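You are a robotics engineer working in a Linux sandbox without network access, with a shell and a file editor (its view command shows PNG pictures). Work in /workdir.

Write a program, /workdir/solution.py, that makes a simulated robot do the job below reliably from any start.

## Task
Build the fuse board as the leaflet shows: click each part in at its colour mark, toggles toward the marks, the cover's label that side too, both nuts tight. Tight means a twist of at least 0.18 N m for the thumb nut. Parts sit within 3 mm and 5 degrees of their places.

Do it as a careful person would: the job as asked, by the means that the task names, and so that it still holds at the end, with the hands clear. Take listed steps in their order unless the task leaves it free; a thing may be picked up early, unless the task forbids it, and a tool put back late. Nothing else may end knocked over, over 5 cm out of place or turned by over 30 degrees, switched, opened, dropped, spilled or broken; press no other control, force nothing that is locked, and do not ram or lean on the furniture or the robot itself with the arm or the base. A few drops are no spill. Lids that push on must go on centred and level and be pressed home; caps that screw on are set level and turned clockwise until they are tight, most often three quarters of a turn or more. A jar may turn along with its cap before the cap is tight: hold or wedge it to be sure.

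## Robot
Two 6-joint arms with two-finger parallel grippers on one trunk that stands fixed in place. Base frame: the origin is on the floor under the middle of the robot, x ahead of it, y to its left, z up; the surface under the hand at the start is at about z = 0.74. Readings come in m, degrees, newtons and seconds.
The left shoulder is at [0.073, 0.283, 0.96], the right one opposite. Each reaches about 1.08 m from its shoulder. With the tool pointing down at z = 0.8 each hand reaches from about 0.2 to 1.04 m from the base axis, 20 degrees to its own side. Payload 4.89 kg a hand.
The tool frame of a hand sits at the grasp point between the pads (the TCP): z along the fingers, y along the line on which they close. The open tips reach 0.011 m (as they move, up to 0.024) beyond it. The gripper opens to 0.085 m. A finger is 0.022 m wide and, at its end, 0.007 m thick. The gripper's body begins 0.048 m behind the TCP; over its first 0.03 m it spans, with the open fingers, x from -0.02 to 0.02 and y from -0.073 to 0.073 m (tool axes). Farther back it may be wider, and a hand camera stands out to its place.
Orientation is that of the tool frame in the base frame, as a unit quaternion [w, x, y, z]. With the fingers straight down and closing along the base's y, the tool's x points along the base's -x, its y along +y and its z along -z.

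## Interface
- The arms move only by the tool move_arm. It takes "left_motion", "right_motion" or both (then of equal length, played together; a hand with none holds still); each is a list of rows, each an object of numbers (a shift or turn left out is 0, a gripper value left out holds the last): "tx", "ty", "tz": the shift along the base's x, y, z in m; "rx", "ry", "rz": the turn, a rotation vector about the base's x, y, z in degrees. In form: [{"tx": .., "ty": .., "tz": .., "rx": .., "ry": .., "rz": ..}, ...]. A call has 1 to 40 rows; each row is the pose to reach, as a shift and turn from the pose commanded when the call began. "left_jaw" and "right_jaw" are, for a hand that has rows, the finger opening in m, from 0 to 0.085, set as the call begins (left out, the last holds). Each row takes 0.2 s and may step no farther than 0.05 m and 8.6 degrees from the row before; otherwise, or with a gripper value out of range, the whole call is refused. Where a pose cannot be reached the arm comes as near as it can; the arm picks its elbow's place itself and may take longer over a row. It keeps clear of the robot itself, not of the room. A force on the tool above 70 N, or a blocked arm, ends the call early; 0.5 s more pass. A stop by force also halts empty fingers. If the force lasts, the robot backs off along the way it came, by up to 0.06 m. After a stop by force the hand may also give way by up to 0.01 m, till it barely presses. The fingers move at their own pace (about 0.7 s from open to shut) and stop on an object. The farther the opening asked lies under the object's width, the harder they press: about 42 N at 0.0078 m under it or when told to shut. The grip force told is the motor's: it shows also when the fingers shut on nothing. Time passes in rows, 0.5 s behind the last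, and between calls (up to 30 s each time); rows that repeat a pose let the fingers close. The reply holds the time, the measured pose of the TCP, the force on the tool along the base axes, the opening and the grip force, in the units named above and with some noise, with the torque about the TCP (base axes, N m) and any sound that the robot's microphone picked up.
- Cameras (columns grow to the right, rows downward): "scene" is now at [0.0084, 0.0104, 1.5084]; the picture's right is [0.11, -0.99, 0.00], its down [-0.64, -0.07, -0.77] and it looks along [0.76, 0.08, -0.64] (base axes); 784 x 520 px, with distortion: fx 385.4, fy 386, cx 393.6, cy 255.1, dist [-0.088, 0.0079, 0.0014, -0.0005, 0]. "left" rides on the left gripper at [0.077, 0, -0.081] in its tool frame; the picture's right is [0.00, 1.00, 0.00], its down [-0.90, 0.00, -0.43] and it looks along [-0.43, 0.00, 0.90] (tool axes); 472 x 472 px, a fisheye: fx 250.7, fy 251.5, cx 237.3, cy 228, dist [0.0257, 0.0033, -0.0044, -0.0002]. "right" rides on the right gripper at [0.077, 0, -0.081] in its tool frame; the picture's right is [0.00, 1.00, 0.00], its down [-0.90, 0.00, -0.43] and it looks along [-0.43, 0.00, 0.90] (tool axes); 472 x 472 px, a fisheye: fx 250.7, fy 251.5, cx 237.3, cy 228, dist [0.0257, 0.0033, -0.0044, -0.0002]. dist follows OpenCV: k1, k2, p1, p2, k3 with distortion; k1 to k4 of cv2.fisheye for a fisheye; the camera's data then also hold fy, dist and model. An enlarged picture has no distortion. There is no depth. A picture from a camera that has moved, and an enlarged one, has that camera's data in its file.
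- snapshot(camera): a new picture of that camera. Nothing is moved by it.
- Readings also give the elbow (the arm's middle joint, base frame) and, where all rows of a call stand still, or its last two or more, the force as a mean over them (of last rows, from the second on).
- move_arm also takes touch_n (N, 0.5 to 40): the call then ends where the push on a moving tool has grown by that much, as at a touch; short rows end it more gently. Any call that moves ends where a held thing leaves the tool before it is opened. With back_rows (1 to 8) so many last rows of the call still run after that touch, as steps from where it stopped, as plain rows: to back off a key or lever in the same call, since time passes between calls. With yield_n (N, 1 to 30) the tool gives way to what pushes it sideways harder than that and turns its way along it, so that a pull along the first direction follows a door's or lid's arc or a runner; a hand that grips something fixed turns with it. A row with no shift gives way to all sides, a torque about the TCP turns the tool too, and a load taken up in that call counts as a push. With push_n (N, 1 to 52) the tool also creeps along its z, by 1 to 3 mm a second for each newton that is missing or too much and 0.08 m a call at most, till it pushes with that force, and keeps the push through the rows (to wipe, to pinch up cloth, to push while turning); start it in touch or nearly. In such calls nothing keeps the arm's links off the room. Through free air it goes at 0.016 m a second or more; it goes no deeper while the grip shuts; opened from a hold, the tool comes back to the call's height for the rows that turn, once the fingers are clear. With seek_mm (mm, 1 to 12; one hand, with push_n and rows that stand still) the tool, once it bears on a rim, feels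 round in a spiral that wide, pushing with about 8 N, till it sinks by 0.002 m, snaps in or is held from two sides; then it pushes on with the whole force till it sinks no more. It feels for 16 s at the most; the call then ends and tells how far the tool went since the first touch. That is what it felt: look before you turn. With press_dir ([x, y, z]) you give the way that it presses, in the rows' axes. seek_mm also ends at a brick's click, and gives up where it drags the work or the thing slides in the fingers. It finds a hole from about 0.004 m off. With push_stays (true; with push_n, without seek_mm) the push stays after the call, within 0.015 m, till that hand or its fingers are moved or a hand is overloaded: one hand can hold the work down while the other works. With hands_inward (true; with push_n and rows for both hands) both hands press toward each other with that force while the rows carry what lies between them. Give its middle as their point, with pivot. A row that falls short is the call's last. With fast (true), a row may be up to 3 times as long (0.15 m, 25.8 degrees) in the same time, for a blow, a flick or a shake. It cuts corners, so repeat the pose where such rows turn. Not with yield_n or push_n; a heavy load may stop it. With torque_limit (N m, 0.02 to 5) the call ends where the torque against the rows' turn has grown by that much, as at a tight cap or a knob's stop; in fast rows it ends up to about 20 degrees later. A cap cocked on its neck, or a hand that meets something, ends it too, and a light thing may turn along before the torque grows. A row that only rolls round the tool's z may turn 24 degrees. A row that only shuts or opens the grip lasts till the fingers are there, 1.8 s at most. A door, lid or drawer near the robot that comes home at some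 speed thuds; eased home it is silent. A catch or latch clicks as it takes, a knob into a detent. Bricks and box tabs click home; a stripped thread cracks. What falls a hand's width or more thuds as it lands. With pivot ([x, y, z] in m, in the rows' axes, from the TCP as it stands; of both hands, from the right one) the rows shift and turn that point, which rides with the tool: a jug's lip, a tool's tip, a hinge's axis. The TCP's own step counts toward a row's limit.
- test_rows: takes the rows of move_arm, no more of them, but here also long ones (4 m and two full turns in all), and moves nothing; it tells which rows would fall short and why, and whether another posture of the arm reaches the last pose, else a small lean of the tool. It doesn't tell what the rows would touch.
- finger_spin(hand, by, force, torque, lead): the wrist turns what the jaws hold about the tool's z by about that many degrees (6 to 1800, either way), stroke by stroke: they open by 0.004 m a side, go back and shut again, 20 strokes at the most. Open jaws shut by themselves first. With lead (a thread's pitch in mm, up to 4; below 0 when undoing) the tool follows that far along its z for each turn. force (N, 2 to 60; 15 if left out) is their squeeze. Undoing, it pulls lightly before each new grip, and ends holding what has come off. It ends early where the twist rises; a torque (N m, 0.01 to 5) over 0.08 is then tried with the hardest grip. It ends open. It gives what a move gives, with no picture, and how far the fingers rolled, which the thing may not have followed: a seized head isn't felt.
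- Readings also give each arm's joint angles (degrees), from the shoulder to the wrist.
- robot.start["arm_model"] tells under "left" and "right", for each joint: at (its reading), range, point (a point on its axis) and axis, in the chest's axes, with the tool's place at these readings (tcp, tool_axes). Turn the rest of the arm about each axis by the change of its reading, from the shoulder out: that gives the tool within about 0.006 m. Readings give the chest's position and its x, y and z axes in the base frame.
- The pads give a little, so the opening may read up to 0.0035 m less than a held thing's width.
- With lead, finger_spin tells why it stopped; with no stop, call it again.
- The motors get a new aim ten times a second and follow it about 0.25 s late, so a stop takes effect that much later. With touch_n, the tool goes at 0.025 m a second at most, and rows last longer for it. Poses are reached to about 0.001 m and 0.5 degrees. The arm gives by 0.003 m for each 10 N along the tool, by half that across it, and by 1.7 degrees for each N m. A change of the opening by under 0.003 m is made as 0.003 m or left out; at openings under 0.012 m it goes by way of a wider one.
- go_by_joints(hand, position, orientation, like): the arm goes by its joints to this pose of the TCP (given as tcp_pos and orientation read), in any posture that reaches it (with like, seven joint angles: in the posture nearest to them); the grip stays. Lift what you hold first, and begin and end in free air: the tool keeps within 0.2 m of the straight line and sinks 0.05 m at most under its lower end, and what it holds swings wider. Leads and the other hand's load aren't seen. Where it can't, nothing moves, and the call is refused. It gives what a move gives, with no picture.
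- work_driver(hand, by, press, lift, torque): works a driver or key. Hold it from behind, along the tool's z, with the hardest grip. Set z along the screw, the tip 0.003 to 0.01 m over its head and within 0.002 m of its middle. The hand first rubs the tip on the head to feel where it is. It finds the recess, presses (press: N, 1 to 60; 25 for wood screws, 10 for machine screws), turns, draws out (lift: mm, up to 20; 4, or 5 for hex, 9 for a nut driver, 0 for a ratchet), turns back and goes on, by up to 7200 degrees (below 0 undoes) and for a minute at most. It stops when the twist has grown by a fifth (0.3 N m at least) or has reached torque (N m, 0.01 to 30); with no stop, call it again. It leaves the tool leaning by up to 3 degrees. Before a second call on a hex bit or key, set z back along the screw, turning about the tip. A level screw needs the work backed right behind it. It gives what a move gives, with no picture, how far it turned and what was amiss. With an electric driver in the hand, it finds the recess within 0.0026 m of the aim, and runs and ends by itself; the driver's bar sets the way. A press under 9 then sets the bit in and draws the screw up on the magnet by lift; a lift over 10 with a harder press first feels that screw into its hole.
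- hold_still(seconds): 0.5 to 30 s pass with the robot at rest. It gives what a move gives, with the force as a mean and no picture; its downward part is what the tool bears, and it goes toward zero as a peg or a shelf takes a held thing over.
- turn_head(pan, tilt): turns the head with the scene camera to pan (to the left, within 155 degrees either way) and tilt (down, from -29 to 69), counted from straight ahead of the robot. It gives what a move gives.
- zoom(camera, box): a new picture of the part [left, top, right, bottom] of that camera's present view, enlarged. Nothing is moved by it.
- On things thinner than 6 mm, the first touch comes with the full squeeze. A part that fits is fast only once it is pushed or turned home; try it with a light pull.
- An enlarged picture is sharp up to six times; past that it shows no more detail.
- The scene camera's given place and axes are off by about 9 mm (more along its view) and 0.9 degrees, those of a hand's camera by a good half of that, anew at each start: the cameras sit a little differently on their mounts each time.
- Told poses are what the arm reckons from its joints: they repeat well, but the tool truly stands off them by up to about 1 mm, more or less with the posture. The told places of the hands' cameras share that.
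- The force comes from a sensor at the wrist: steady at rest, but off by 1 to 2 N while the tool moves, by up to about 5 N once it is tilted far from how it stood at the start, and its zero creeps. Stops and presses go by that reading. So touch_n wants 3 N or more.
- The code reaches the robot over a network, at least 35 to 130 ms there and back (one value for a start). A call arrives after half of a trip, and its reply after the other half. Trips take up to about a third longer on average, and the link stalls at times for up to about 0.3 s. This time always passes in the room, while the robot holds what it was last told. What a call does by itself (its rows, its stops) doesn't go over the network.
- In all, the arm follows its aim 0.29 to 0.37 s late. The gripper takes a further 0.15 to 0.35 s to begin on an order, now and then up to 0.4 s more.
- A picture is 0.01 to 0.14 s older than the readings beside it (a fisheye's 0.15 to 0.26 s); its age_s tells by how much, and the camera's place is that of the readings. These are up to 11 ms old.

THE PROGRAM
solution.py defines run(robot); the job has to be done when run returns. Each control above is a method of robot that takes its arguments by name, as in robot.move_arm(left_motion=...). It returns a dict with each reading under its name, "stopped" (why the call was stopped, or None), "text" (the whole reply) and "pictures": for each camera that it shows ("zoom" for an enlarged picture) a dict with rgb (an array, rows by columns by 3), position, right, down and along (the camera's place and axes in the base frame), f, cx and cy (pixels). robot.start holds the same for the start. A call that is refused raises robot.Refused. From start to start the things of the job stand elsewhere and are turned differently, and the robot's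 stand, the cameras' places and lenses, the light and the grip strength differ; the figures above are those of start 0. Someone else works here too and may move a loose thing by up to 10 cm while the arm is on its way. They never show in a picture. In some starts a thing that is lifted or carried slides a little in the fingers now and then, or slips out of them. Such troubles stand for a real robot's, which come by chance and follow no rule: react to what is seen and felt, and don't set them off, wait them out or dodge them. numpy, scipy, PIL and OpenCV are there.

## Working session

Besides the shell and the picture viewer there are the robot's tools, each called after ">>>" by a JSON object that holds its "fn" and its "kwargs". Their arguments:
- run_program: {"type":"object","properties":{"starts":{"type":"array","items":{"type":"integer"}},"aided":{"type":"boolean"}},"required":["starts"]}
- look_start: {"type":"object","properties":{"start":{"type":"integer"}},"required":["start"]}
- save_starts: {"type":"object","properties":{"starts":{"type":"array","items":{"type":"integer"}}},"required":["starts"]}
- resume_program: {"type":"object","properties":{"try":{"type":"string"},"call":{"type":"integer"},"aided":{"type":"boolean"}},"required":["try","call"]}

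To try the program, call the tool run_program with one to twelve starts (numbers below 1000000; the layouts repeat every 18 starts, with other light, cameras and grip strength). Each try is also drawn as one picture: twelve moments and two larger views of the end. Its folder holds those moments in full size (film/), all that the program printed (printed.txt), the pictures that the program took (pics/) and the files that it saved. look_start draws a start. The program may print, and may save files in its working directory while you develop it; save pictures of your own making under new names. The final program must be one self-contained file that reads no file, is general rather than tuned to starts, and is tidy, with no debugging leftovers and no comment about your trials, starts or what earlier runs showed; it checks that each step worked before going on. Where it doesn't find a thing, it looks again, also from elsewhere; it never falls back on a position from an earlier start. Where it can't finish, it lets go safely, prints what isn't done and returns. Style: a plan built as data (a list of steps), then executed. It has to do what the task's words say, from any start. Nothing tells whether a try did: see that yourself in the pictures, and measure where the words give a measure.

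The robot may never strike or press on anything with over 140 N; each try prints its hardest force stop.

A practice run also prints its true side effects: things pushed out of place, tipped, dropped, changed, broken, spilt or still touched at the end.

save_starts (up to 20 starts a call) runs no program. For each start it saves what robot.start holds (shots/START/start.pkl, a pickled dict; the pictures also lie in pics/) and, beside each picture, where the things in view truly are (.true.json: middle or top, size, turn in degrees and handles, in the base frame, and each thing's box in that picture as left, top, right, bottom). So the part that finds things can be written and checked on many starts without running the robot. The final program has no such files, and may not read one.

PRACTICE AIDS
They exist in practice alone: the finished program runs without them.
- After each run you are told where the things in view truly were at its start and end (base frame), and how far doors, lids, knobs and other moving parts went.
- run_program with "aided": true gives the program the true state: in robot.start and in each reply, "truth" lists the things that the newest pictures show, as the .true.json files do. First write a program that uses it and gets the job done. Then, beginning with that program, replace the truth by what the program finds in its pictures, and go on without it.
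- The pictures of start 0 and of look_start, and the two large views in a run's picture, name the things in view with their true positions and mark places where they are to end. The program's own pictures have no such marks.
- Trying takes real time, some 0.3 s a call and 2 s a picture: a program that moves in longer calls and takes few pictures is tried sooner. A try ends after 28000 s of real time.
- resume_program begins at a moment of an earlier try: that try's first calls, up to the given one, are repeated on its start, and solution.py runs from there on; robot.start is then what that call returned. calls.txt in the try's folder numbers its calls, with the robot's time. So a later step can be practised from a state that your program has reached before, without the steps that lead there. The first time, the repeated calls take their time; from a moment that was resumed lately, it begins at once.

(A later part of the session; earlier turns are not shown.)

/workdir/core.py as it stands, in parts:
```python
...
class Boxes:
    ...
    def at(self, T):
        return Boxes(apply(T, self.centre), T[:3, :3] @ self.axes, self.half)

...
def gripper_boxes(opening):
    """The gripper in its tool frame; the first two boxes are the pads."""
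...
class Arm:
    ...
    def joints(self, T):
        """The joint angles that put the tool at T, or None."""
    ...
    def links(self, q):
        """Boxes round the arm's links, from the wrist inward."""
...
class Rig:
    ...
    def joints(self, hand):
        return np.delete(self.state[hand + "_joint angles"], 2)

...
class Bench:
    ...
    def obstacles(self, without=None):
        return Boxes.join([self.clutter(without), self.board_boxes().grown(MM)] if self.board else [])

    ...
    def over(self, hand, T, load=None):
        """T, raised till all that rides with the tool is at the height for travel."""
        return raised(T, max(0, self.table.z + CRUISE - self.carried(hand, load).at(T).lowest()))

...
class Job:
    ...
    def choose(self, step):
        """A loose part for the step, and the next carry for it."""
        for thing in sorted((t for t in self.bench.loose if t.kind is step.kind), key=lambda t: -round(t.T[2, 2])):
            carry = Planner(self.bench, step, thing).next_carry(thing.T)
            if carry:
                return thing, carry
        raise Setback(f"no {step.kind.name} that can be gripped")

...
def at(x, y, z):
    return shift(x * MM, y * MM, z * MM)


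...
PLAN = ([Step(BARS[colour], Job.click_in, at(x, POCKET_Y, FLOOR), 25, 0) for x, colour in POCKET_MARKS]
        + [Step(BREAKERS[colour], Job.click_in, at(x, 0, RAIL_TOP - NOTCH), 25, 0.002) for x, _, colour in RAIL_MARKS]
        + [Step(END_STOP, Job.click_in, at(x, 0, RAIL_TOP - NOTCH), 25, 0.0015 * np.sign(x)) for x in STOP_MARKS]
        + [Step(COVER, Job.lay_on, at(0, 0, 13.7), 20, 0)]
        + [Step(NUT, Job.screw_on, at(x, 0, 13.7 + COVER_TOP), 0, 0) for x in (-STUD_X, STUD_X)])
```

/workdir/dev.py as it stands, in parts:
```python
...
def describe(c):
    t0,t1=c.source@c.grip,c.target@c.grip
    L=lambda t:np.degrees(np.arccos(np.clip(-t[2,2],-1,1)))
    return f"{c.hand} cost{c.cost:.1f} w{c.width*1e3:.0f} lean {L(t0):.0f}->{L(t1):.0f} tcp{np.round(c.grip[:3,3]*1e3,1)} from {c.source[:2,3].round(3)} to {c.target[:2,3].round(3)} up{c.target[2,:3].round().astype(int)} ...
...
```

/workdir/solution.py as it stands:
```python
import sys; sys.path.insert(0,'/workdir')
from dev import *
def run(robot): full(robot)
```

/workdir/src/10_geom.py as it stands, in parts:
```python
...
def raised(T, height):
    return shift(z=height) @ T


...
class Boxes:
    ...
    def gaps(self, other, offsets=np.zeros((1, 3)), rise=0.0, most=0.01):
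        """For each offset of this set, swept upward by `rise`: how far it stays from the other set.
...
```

View /workdir/v/a.png

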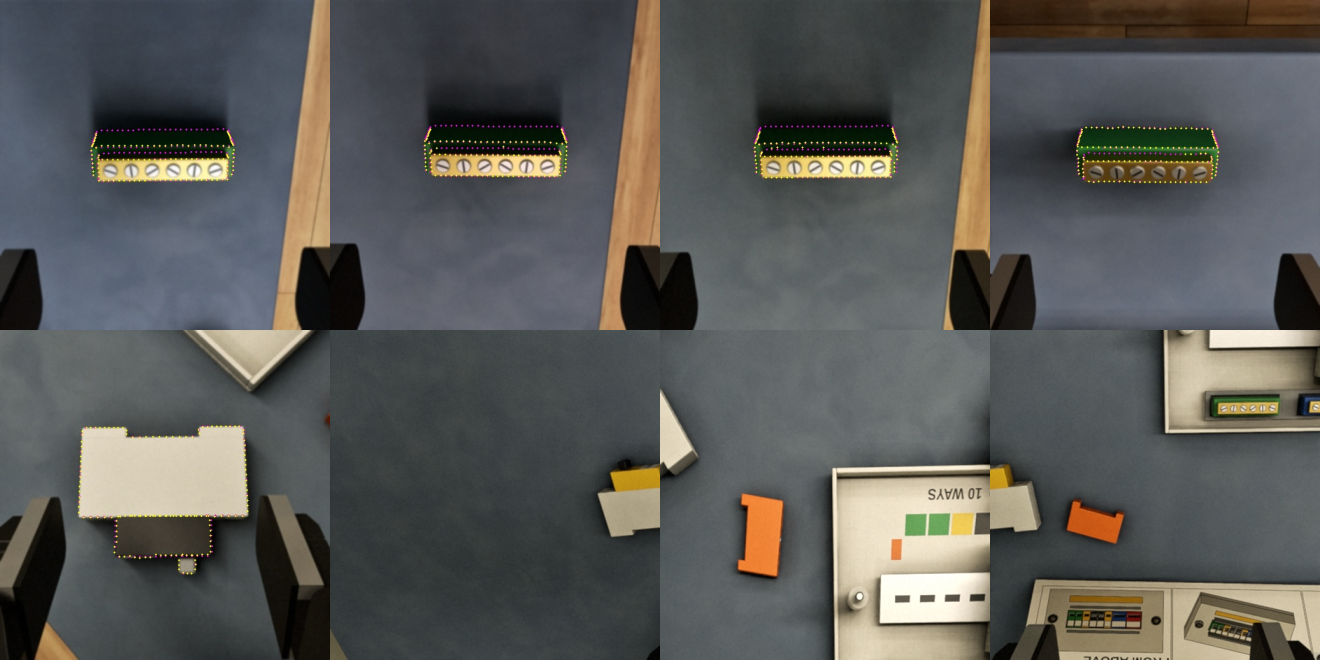

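```bash
cd /workdir && cat > t6.py <<'EOF'
from dev import *
for f,i in (('runs/013_start4/ck0305.pkl',3),('runs/013_start6/ck0533.pkl',9)):
    job,_=pickle.load(open(f,'rb')); b=job.bench; rig=b.rig
    th,c=job.choose(PLAN[i]); print(describe(c))
    goal=b.over(c.hand,c.source@c.grip); arm=rig.arms[c.hand]; q=arm.joints(goal); print(goal[:3,3],goal[:3,2],goal[:3,0],q)
    for op in (0.056,0.067,0.085):
        for h in (0,.03,.06,.1,.15):
            T=raised(goal,h); q=arm.joints(T)
            print(op,h,None if q is None else (round(gripper_boxes(op).at(T).gaps(b.obstacles(),most=.05)[0],4),round(arm.links(q).gaps(b.obstacles(),most=.05)[0],4)),end='; ')
        print()
EOF
python3 t6.py
```

```text
left cost8.5 w80 lean 25->25 tcp[ 2.8  0.  35.4] from [ 0.943 -0.003] to [0.669 0.079] up[1 0 0]
[ 0.9779 -0.009   0.855 ] [ 0.4197 -0.0749 -0.9046] [-0.8901  0.161  -0.4263] None
0.056 0 None; 0.056 0.03 None; 0.056 0.06 None; 0.056 0.1 None; 0.056 0.15 None; 
0.067 0 None; 0.067 0.03 None; 0.067 0.06 None; 0.067 0.1 None; 0.067 0.15 None; 
0.085 0 None; 0.085 0.03 None; 0.085 0.06 None; 0.085 0.1 None; 0.085 0.15 None; 
right cost6.2 w80 lean 35->55 tcp[10.9  0.  38.6] from [ 0.798 -0.336] to [0.591 0.074] up[0 0 1]
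[ 0.8317 -0.3553  0.8569] [-0.4971  0.2861 -0.8192] [-0.7093  0.4099  0.5735] None
0.056 0 None; 0.056 0.03 None; 0.056 0.06 None; 0.056 0.1 None; 0.056 0.15 None; 
0.067 0 None; 0.067 0.03 None; 0.067 0.06 None; 0.067 0.1 None; 0.067 0.15 None; 
0.085 0 None; 0.085 0.03 None; 0.085 0.06 None; 0.085 0.1 None; 0.085 0.15 None; 
```

```bash
cd /workdir && ls && wc -l src/*.py dev.py && cat build.py && cat dev.py
```

```text
__pycache__
build.py
core.py
dbg.py
dev.py
m1.pkl
m1.py
m2.py
m3.py
m4.py
m5.py
m6.py
m7.py
meas.py
mosaic.py
pics
runs
sec.sh
shots
solution.py
src
start0
sum.sh
t1.py
t2.py
t3.py
t4.py
t5.py
t6.py
v
xlib.py
  173 src/10_geom.py
   95 src/20_shape.py
  114 src/25_parts.py
  322 src/30_vision.py
   82 src/40_arm.py
  150 src/45_rig.py
  188 src/50_survey.py
  154 src/60_grips.py
  197 src/70_bench.py
  241 src/80_job.py
   95 dev.py
 1811 total
import glob,sys
src=''.join(open(f).read() for f in sorted(glob.glob('/workdir/src/[0-9]*.py')))
open('/workdir/core.py','w').write(src)
if len(sys.argv)>1:
    open('/workdir/solution.py','w').write(src+''.join('\n\n'+open(f).read() for f in sys.argv[1:] if f!='-'))
"""development helpers: logging wrapper, checkpoints"""
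import sys; sys.path.insert(0,'/workdir')
import resource, core, pickle, time, numpy as np, cv2, os
from core import *
np.set_printoptions(suppress=True,linewidth=200,precision=4)
class Logged:
    def __init__(s,robot): s.r=robot; s.start=robot.start; s.Refused=robot.Refused; s.n=0; s.truth={}; s.t0=time.time(); s.verbose=True; s.note(robot.start)
    def note(s,r):
        s.last_truth=r.get('truth') or getattr(s,'last_truth',[])
        for t in r.get('truth') or []: s.truth[t['name'],tuple(t['centre'])]=t
    def __getattr__(s,name):
        f=getattr(s.r,name)
        def g(**a):
            s.n+=1
            r=f(**a); s.note(r)
            if name in('zoom','snapshot') and r.get('heard'): print('  heard',r['heard'])
            if name not in('zoom','snapshot') and s.verbose:
                h='left' if 'left_motion' in a or a.get('hand')=='left' else 'right'
                rows=a.get(h+'_motion',[]); o={k:(round(float(v),4) if isinstance(v,float) else v) for k,v in a.items() if 'motion' not in k}
                extra={k:v for k,v in r.items() if not k.startswith(('left_','right_','chest','head','pictures','text','stopped','truth','left joints','right joints')) and k!='t'}
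                print(f"  #{s.n} t{r['t']:.1f} r{time.time()-s.t0:.0f} {name} {h} n{len(rows)} {o} p{np.array(r[h+'_tcp_pos'])} F{np.array(r[h+'_ft_force'])} M{np.array(r[h+'_moment'])} o{r[h+'_opening']} {r['stopped'] or ''} {extra or ''}")
            return r
        return g
def dpose(A,B):
    D=inv(A)@B; return np.round(np.r_[D[:3,3]*1e3,np.degrees(rotvec(D))],2)
def overlay(view,shape,T,span=.001,im=None):
    if im is None: im=view.rgb[...,::-1].astype(np.uint8).copy()
    m=match_edges(shape,T,view,span)
    for p in view.project(apply(T,shape.edges.point[m.sought])): cv2.circle(im,tuple(np.round(p).astype(int)),1,(255,0,255),-1)
    for p in m.pixel: cv2.circle(im,tuple(np.round(p).astype(int)),1,(0,255,255),-1)
    return im
def save(obj,rig,name):
    r=rig.robot; rig.robot=None; pickle.dump(obj,open(name,'wb')); rig.robot=r
def _kind(name): return next(k for k in KINDS if k.name==name)
Kind.__reduce__=lambda s:(_kind,(s.name,))
def versus(things,truth):
    o=[]
    for th in things:
        c=[t for t in truth if th.kind.name in t['name']]
        if c:
            t=min(c,key=lambda t:np.linalg.norm(th.middle-t['centre'])); o.append(f"{th.kind.name[:7]} {np.round((th.middle-t['centre'])*1e3).astype(int)}{np.round(th.T[2,:3]).astype(int)}")
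    return '; '.join(o)

def shrink(v):
    v=copy.copy(v); v.rgb=v.rgb.astype(np.float16); return v
def grow(v):
    v.rgb=v.rgb.astype(np.float32); return v
def hush(): print(('.'*0+' '*150+'\n')*20)

def describe(c):
    t0,t1=c.source@c.grip,c.target@c.grip
    L=lambda t:np.degrees(np.arccos(np.clip(-t[2,2],-1,1)))
    return f"{c.hand} cost{c.cost:.1f} w{c.width*1e3:.0f} lean {L(t0):.0f}->{L(t1):.0f} tcp{np.round(c.grip[:3,3]*1e3,1)} from {c.source[:2,3].round(3)} to {c.target[:2,3].round(3)} up{c.target[2,:3].round().astype(int)}{' F' if c.final else ''}"
LOG=dict(robot=None,pics=True)
def spy():
    """log every fit with overlay"""
    of=core.fit
    def f(shape,guess,views,spans,loose,axes=None):
        r=of(shape,guess,views,spans,loose,axes)
        who=sys._getframe(1).f_code.co_name
        if who=='judge': who=sys._getframe(2).f_code.co_name
        if who not in('<lambda>','<listcomp>','sightings_at','find_board','calibrate','calibrate_hand','<genexpr>','<module>'):
            n=LOG['robot'].n
            print(f"   fit {who} #{n} d{dpose(guess,r.T)} sup{r.support:.2f} n{r.count} col{np.round(colour_match(shape,r.T,views[0])[:2],2)} f{views[0].f:.0f}")
            name=f'f{n:04}_{who}'
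            while os.path.exists(name+'.jpg'): name+='_'
            cv2.imwrite(name+'.jpg',overlay(views[0],shape,r.T))
        return r
    core.fit=f
    oc=Job.choose
    def ch(s,step):
        t=time.process_time(); th,c=oc(s,step); print(f'PLAN {step.kind.name} {time.process_time()-t:.1f}s',describe(c)); return th,c
    Job.choose=ch
def begin(robot,ckpt=None):
    robot=Logged(robot); LOG['robot']=robot; spy()
    if ckpt:
        job,extra=pickle.load(open(ckpt,'rb')); job.rig.robot=robot; job.rig.state.update(robot.start); robot.n=extra['n']; robot.start=robot.start
        return robot,job,extra
    return robot,Job(robot,PLAN),{}
def ckpt(job,name=None,**extra):
    n=job.rig.robot.n; job.rig.state.pop('pictures',None); save((job,dict(extra,n=n)),job.rig,f'ck{n:04}.pkl'); print('CKPT',n,name or '','rss',resource.getrusage(0).ru_maxrss//1024)

def full(robot,ck=None):
    import traceback
    robot,job,extra=begin(robot,ck)
    try:
        if not ck:
            robot.verbose=False; job.bench.learn(); robot.verbose=True
            print('SURVEY',[k.name for k in job.bench.missing()],versus(job.bench.loose,list(robot.truth.values()))); ckpt(job,'learnt',i=0)
        for i,step in list(enumerate(PLAN))[extra.get('i',0):]:
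            print('STEP',i,step.kind.name); job.perform(step); ckpt(job,f'done {i}',i=i+1)
        for h in HANDS: job.bench.park(h)
        print('ALLDONE')
    except Exception: print('EXC',traceback.format_exc())
    hush()
```

```bash
cd /workdir && cat src/10_geom.py src/20_shape.py
```

```text
import copy
import functools
import itertools
from collections import namedtuple

import cv2
import numpy as np
from scipy.optimize import least_squares
from scipy.spatial.transform import Rotation

MM = 0.001
X, Y, Z = np.eye(3)
HANDS = ("right", "left")


class Setback(Exception):
    """A move did not work out; the step is begun again from a fresh look."""


class GiveUp(Exception):
    """The job cannot be carried on."""


# ---------------------------------------------------------------- poses (4 x 4 matrices, metres)

def pose(position=(0, 0, 0), axes=None):
    T = np.eye(4)
    T[:3, 3] = position
    if axes is not None:
        T[:3, :3] = axes
    return T


def shift(x=0.0, y=0.0, z=0.0):
    return pose((x, y, z))


def turn(axis, degrees):
    return pose(axes=cv2.Rodrigues(np.radians(degrees) * np.asarray(axis, float))[0])


def twist(v):
    """The pose for a shift v[:3] and a rotation vector v[3:]."""
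    return pose(v[:3], cv2.Rodrigues(np.array(v[3:], float))[0])


def inv(T):
    return pose(-T[:3, 3] @ T[:3, :3], T[:3, :3].T)


def apply(T, points):
    return np.asarray(points) @ T[:3, :3].T + T[:3, 3]


def rotvec(T):
    return Rotation.from_matrix(T[:3, :3]).as_rotvec()


def apart(A, B):
    """Distance (m) and angle (degrees) between two poses."""
    return np.linalg.norm(A[:3, 3] - B[:3, 3]), np.degrees(np.linalg.norm(rotvec(inv(A) @ B)))


def between(A, B, share):
    """The pose that share of the straight way from A to B."""
    axes = twist(np.r_[0, 0, 0, share * rotvec(B @ inv(A))])[:3, :3] @ A[:3, :3]
    return pose(A[:3, 3] + share * (B[:3, 3] - A[:3, 3]), axes)


def raised(T, height):
    return shift(z=height) @ T


def heading(v):
    return np.degrees(np.arctan2(v[1], v[0]))


def unit(v):
    return v / np.maximum(np.linalg.norm(v, axis=-1, keepdims=True), 1e-12)


def dots(a, b):
    return np.einsum("...i,...i->...", a, b)


# ---------------------------------------------------------------- sets of boxes

class Boxes:
    """Boxes by their centres (n, 3), axes (n, 3, 3) and half sizes (n, 3)."""

    def __init__(self, centre, axes, half):
        self.centre, self.axes, self.half = centre, axes, half

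    @staticmethod
    def from_mm(spans):
        """From rows of x0, x1, y0, y1, z0, z1 in millimetres."""
        s = np.array([row[:6] for row in spans], float).reshape(-1, 3, 2) * MM
        return Boxes(s.mean(2), np.tile(np.eye(3), (len(s), 1, 1)), abs(s[..., 1] - s[..., 0]) / 2)

    @staticmethod
    def join(sets):
        sets = [Boxes.from_mm([])] + list(sets)
        return Boxes(*(np.concatenate([getattr(s, k) for s in sets]) for k in ("centre", "axes", "half")))

    def __len__(self):
        return len(self.centre)

    def __getitem__(self, which):
        return Boxes(self.centre[which], self.axes[which], self.half[which])

    def at(self, T):
        return Boxes(apply(T, self.centre), T[:3, :3] @ self.axes, self.half)

    def grown(self, by):
        return Boxes(self.centre, self.axes, self.half + by)

    def corners(self):
        signs = np.array(list(itertools.product((-1, 1), repeat=3)))
        return (self.centre[:, None] + (signs * self.half[:, None]) @ self.axes.transpose(0, 2, 1)).reshape(-1, 3)

    def lowest(self):
        return (self.centre[:, 2] - dots(abs(self.axes[:, 2]), self.half)).min()

    def distances(self, points):
        """(boxes, points): how far each point lies outside each box."""
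        local = (points[None] - self.centre[:, None]) @ self.axes
        return np.linalg.norm(np.maximum(abs(local) - self.half[:, None], 0), axis=2)

    def entries(self, eye, rays):
        """(boxes, rays): at which multiple of each ray from the eye it enters each box, or inf."""
        start = np.einsum("nij,ni->nj", self.axes, eye - self.centre)[:, :, None]
        rate = 1 / (self.axes.transpose(0, 2, 1) @ rays.T + 1e-15)
        middle, reach = -start * rate, self.half[:, :, None] * abs(rate)
        near, far = (middle - reach).max(1), (middle + reach).min(1)
        return np.where((near < far) & (near > 0), near, np.inf)

    def nearest(self, eye, rays):
        """At which multiple each ray from the eye first meets a box, or inf."""
        nearest = np.full(len(rays), np.inf)
        if len(rays):
            ahead, toward = unit(rays.mean(0)), self.centre - eye
            spread = np.arccos(np.clip((unit(rays) @ ahead).min(), -1, 1))
            size = np.linalg.norm(self.half, axis=1) / np.linalg.norm(toward, axis=1)
            near = (size >= 1) | (np.arccos(np.clip(unit(toward) @ ahead, -1, 1)) < spread + np.arcsin(np.minimum(size, 1)))
            for k in range(0, len(rays), 4000):
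                nearest[k:k + 4000] = self[near].entries(eye, rays[k:k + 4000]).min(0, initial=np.inf)
        return nearest

    def gaps(self, other, offsets=np.zeros((1, 3)), rise=0.0, most=0.01):
        """For each offset of this set, swept upward by `rise`: how far it stays from the other set.

        This is a lower bound (by separating axes), and at most `most`.
        """
        centre, offsets = self.centre + offsets.mean(0) + Z * rise / 2, offsets - offsets.mean(0)
        slack = most + np.linalg.norm(offsets, axis=1).max()
        j, i = np.nonzero(other.distances(centre) < np.linalg.norm(self.half, axis=1) + rise / 2 + slack)
        a, b = self.axes[i].transpose(0, 2, 1), other.axes[j].transpose(0, 2, 1)
        ways = np.concatenate([a, b, np.cross(a[:, :, None], b[:, None]).reshape(-1, 9, 3)], 1)
        ways = unit(np.concatenate([ways, np.cross(ways[:, :6], Z)], 1) + 1e-9 * Z)
        reach = (dots(abs(ways @ self.axes[i]), self.half[i, None]) + abs(ways[..., 2]) * rise / 2
                 + dots(abs(ways @ other.axes[j]), other.half[j, None]))
        along = dots(ways, (centre[i] - other.centre[j])[:, None])
        near = (abs(along) - reach).max(1) < slack
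        gaps = abs(along[near, :, None] + ways[near] @ offsets.T) - reach[near, :, None]
        return gaps.max(1).min(0, initial=most)

    def clears(self, other, rise=0.0):
        return self.gaps(other, rise=rise, most=MM)[0] > 0

    def hull(self):
        """One box, along the frame's axes, round them all."""
        low, high = self.corners().min(0), self.corners().max(0)
        return Boxes((low + high)[None] / 2, np.eye(3)[None], (high - low)[None] / 2)


# ---------------------------------------------------------------- shapes

COLOURS = TABLE, WHITE, BLACK, RED, ORANGE, YELLOW, GREEN, BLUE, GREY, HIDDEN, BRASS = range(11)

# How well a colour that is seen (column) bears out the colour that is expected (row).
LIKENESS = np.full((len(COLOURS), len(COLOURS)), -0.6, np.float32)
LIKENESS[:, TABLE] = -1
LIKENESS[:, BLACK] = -0.2
LIKENESS[np.diag_indices(len(COLOURS))] = 1
LIKENESS[GREY, [WHITE, BLACK]] = 0.7
LIKENESS[[WHITE, BLACK], GREY] = 0.7
LIKENESS[[RED, ORANGE, ORANGE, YELLOW], [ORANGE, RED, YELLOW, ORANGE]] = 0.1
LIKENESS[BRASS, [YELLOW, ORANGE, WHITE, GREY, BLACK]] = 1, 1, 0.5, 0.4, 0.3
LIKENESS[:, HIDDEN] = 0

# Points along the edges of a shape. `faces` holds the normals of the two faces that meet there and
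# `depths` how far these faces reach. At a `flat` edge the colour changes on the first face, and the
# second normal points away from `colour`.
Edges = namedtuple("Edges", "point way faces depths flat colour rounding")


class Shape:
    """A thing made of coloured boxes, with rectangles and circles on its level faces (all in mm).

    boxes: x0, x1, y0, y1, z0, z1, colour; prints: x0, x1, y0, y1, z, colour;
    circles: x, y, z, radius, facing (+1 up, -1 down), colour. Of the boxes, only the first `sharp`
    have edges that are worth looking for.
    """

    def __init__(self, boxes, prints=(), circles=(), sharp=None, rounding=0.6, spacing=2.5):
        self.solid = Boxes.from_mm(boxes)
        films = [(*p[:4], p[4], p[4] + 0.05, p[5]) for p in prints]
        self.painted = Boxes.from_mm(list(boxes) + films)
        self.colours = np.array([b[6] for b in list(boxes) + films])
        self.spacing = spacing * MM
        self.hull = self.solid.hull()
        self.middle = self.hull.centre[0]
        self.radius = np.linalg.norm(self.solid.corners() - self.middle, axis=1).max()
        rows = [row for k in range(len(boxes))[:sharp] for row in self._box_edges(k)]
        rows += [row for p in prints for row in self._print_edges(*p)]
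        rows += [row for c in circles for row in self._circle_edges(*c)]
        self.edges = Edges(*(np.array(column) for column in zip(*rows)), np.full(len(rows), rounding * MM))

    def holding(self, other, T):
        """This shape with another fixed to it at T."""
        both, e, axes = copy.copy(self), other.edges, T[:3, :3].T
        moved = e._replace(point=apply(T, e.point), way=e.way @ axes, faces=e.faces @ axes)
        both.edges = Edges(*map(np.concatenate, zip(self.edges, moved)))
        both.solid, both.painted = Boxes.join([self.solid, other.solid.at(T)]), Boxes.join([self.painted, other.painted.at(T)])
        both.colours, both.hull = np.r_[self.colours, other.colours], both.solid.hull()
        return both

    def _along(self, half):
        count = int(np.clip(round(2 * half / self.spacing), 2, 24))
        return (2 * (np.arange(count) + 0.5) / count - 1) * (half - min(0.8 * MM, 0.3 * half))

    def _colour_at(self, point):
        inside = np.nonzero(self.solid.distances(point[None])[:, 0] == 0)[0]
        return self.colours[inside[0]] if len(inside) else None

    def _box_edges(self, k):
        centre, half, colour = self.solid.centre[k], self.solid.half[k], self.colours[k]
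        for a, b, c in ((0, 1, 2), (1, 2, 0), (2, 0, 1)):
            for sign_b, sign_c in itertools.product((-1, 1), repeat=2):
                way, n, m = np.eye(3)[a], sign_b * np.eye(3)[b], sign_c * np.eye(3)[c]
                for t in self._along(half[a]):
                    point = centre + t * way + half[b] * n + half[c] * m
                    over_n, over_m = (self._colour_at(point + 0.3 * MM * d) for d in (n - m, m - n))
                    if over_n is None and over_m is None:
                        yield point, way, (n, m), (2 * half[c], 2 * half[b]), False, colour
                    elif over_n is None and over_m != colour:
                        yield point, way, (n, m), (2 * half[c], 0), True, colour
                    elif over_m is None and over_n != colour:
                        yield point, way, (m, n), (2 * half[b], 0), True, colour

    def _print_edges(self, x0, x1, y0, y1, z, colour):
        centre, half = np.array([x0 + x1, y0 + y1, 2 * z]) * MM / 2, np.array([x1 - x0, y1 - y0]) * MM / 2
        for (a, b), sign in itertools.product(((0, 1), (1, 0)), (-1, 1)):
            way, out = np.eye(3)[a], sign * np.eye(3)[b]
            for t in self._along(half[a]):
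                yield centre + t * way + half[b] * out, way, (Z, out), (2 * half[b], 0), True, colour

    @staticmethod
    def _circle_edges(x, y, z, radius, facing, colour):
        for angle in np.linspace(0, 2 * np.pi, 24, endpoint=False):
            out = np.array([np.cos(angle), np.sin(angle), 0])
            yield ((np.array([x, y, z]) + radius * out) * MM, np.cross(Z, out), (facing * Z, out),
                   (radius * MM, 0), True, colour)

    def colours_seen(self, T, eye, rays):
        """The colour that each ray from the eye meets on the thing at T (or -1), and at which multiple."""
        entries = self.painted.at(T).entries(eye, rays)
        return np.where(np.isfinite(entries.min(0)), self.colours[entries.argmin(0)], -1), entries.min(0)
```

```bash
cd /workdir && cat src/25_parts.py
```

```text
# ---------------------------------------------------------------- the board and its parts
# Board frame: origin on the table under the rail's middle, x along the rail, the marks toward -y, z up.
# A part's frame has its origin under its middle, and the board's axes once it is in place.

FLOOR, RAIL_TOP, NOTCH, POCKET_Y, STUD_X, POST_TOP, STUD_TOP, COVER_TOP = 4, 14, 5, 63, 127, 55, 70, 43
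POCKET_MARKS = [(-76, BLUE), (0, BLUE), (76, GREEN)]
RAIL_MARKS = [(-72, 34, RED), (-36, 34, BLUE), (-9, 16, YELLOW), (9, 16, BLACK), (27, 16, BLACK),
              (45, 16, YELLOW), (63, 16, GREEN), (81, 16, GREEN)]
STOP_MARKS = (-95.2, 95.2)


def board_shape():
    rim = [(-145, 145, y, y + 3, FLOOR, 13.7, WHITE) for y in (-85, 82)]
    rim += [(x, x + 3, -82, 82, FLOOR, 13.7, WHITE) for x in (-145, 142)]
    plate = [(-145, 145, -85, 85, 0, FLOOR, WHITE)]
    rail = [(-108, 108, -17.4, 17.4, FLOOR, RAIL_TOP, GREY)]
    holder = [(-110, 110, POCKET_Y + y, POCKET_Y + y + 4.4, FLOOR, 10.5, GREY) for y in (-12, 7.6)]
    holder += [(x0, x1, POCKET_Y - 7.6, POCKET_Y + 7.6, FLOOR, 10.5, GREY)
               for x0, x1 in ((-110, -104.6), (-47.4, -28.6), (28.6, 47.4), (104.6, 110))]
    posts = [(x - r, x + r, -r, r, z0, z1, WHITE) for x in (-STUD_X, STUD_X)
             for r, z0, z1 in ((7, FLOOR, POST_TOP), (3, POST_TOP, STUD_TOP))]
    marks = [(x - w / 2, x + w / 2, -58, -44, FLOOR, colour) for x, w, colour in RAIL_MARKS]
    marks += [(x - 4, x + 4, -42, -28, FLOOR, ORANGE) for x in STOP_MARKS]
    marks += [(x - 20, x + 20, POCKET_Y - 5, POCKET_Y + 5, FLOOR, colour) for x, colour in POCKET_MARKS]
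    slots = [(x - 6, x + 6, -2.6, 2.6, RAIL_TOP, GREY) for x in range(-90, 91, 20)]
    return Shape(rim + plate + rail + holder + posts, marks + slots, sharp=4, rounding=0.3, spacing=4)


def rail_part(width, length, height, colour):
    w, n = width / 2, length / 2
    return [(-w, w, -n, n, NOTCH, height, colour),
            (-w, w, -n, -17.9, 0, NOTCH, colour), (-w, w, 17.9, n, 0, NOTCH, colour)]


def breaker_shape(width, colour):
    w = width / 2
    nose = (-w, w, -22.45, 22.45, 43.6, 62, colour)
    toggle = (3 - w, w - 3, -14.8, -7.2, 62, 69.7, GREY if colour == BLACK else BLACK)
    return Shape(rail_part(width, 80, 43.6, WHITE) + [nose, toggle], [(1 - w, w - 1, 4, 20, 62, WHITE)])


def bar_shape(colour):
    return Shape([(-28, 28, -7, 7, 0, 20, colour), (-25, 25, -4.5, 4.5, 20, 26.8, BRASS)], spacing=2)


def cover_shape():
    plate = [(-145, 145, y0, y1, 0, COVER_TOP, WHITE) for y0, y1 in ((-85, -23), (23, 85))]
    plate += [(x0, x1, -23, 23, 0, COVER_TOP, WHITE) for x0, x1 in ((-145, -90.5), (90.5, 145))]
    ribs = [(-88, 88, y, y + 6.5, COVER_TOP, 58, GREY) for y in (-36.75, 30.25)]
    holes = [(x, 0, COVER_TOP, 4, 1, BLACK) for x in (-STUD_X, STUD_X)]
    return Shape(plate + ribs, [(-92, 92, -66, -48, COVER_TOP, YELLOW)], holes, rounding=0.4, spacing=5)


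def nut_shape():
    body = [(-a, a, -b, b, 0, 16, BLACK) for a, b in ((12, 4), (4, 12), (9, 9))]
    circles = [(0, 0, z, r, facing, colour) for z, facing in ((16, 1), (0, -1))
               for r, colour in ((12.5, BLACK), (5, BRASS), (3.3, BLACK))]
    return Shape(body, circles=circles, sharp=0)


BOARD = board_shape()


class Kind:
    """A kind of part: its shape, its telling colour, the ways it can lie (by what points up) and its grip zones.

    A zone is an axis and a box (mm) whose two faces across that axis can be gripped.
    `alike` are turns that leave the part the same; `nearly` means that half a turn is easily mistaken for none.
    """

    def __init__(self, name, shape, colour, ups, zones, alike=(0,), nearly=False):
        self.name, self.shape, self.colour, self.zones = name, shape, colour, zones
        self.alike = [turn(Z, angle) for angle in alike]
        self.readings = [turn(Z, angle) for angle in ((0, 180) if nearly else (0,))]
        self.rests = [self._rest(np.array(up)) for up in ups]

    def _rest(self, up):
        T = turn(X, 90 - 90 * up[2]) if up[2] else turn(np.cross(up, Z), 90)
        return shift(*-apply(T, self.shape.middle)[:2], -self.shape.solid.at(T).lowest()) @ T


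def breaker_kind(name, width, colour):
    w = width / 2
    zones = [(Y, (-w, w, -22.45, 22.45, 43.6, 62)), (X, (-w, w, -25, 25, NOTCH, 43.6)),
             (Z, (-w, w, -6, 17.9, NOTCH, 62)), (Y, (-w, w, -40, 40, 0, 43.6)),
             (Z, (-w, w, 22.45, 40, 0, 43.6)), (Z, (-w, w, -40, -22.45, 0, 43.6))]
    return Kind(name, breaker_shape(width, colour), colour, [Z, X, -X, Y, -Y], zones, nearly=True)


def bar_kind(name, colour):
    zones = [(X, (-28, 28, -7, 7, 0, 20)), (Y, (-20, 20, -7, 7, 0, 20)), (Z, (-20, 20, -4.5, 4.5, 0, 26.8))]
    return Kind(name, bar_shape(colour), colour, [Z, Y, X, -Z], zones, (0, 180))


def end_stop_kind():
    zones = [(Y, (-4.7, 4.7, -25, 25, 0, 30.9)), (X, (-4.7, 4.7, -20, 20, NOTCH, 30.9)),
             (Z, (-4.7, 4.7, -17.9, 17.9, NOTCH, 30.9))]
    return Kind("end stop", Shape(rail_part(9.4, 50, 30.9, ORANGE), spacing=2), ORANGE, [Z, X, Y, -Z], zones, (0, 180))


MAIN_SWITCH = breaker_kind("main switch", 35.4, RED)
TRIP_SWITCH = breaker_kind("trip switch", 35.4, BLUE)
YELLOW_BREAKER = breaker_kind("yellow breaker", 17.4, YELLOW)
BLACK_BREAKER = breaker_kind("black breaker", 17.4, BLACK)
GREEN_BREAKER = breaker_kind("green breaker", 17.4, GREEN)
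NEUTRAL_BAR = bar_kind("neutral bar", BLUE)
EARTH_BAR = bar_kind("earth bar", GREEN)
END_STOP = end_stop_kind()
COVER = Kind("cover", cover_shape(), YELLOW, [Z], [(Y, (-14, 14, -36.75, 36.75, COVER_TOP, 58))])
NUT = Kind("thumb nut", nut_shape(), BLACK, [Z, X], [(Y, (-6, 6, -12.5, 12.5, 0, 16))], range(0, 360, 30))
KINDS = [COVER, MAIN_SWITCH, TRIP_SWITCH, YELLOW_BREAKER, GREEN_BREAKER, BLACK_BREAKER, NEUTRAL_BAR, EARTH_BAR,
         END_STOP, NUT]
```

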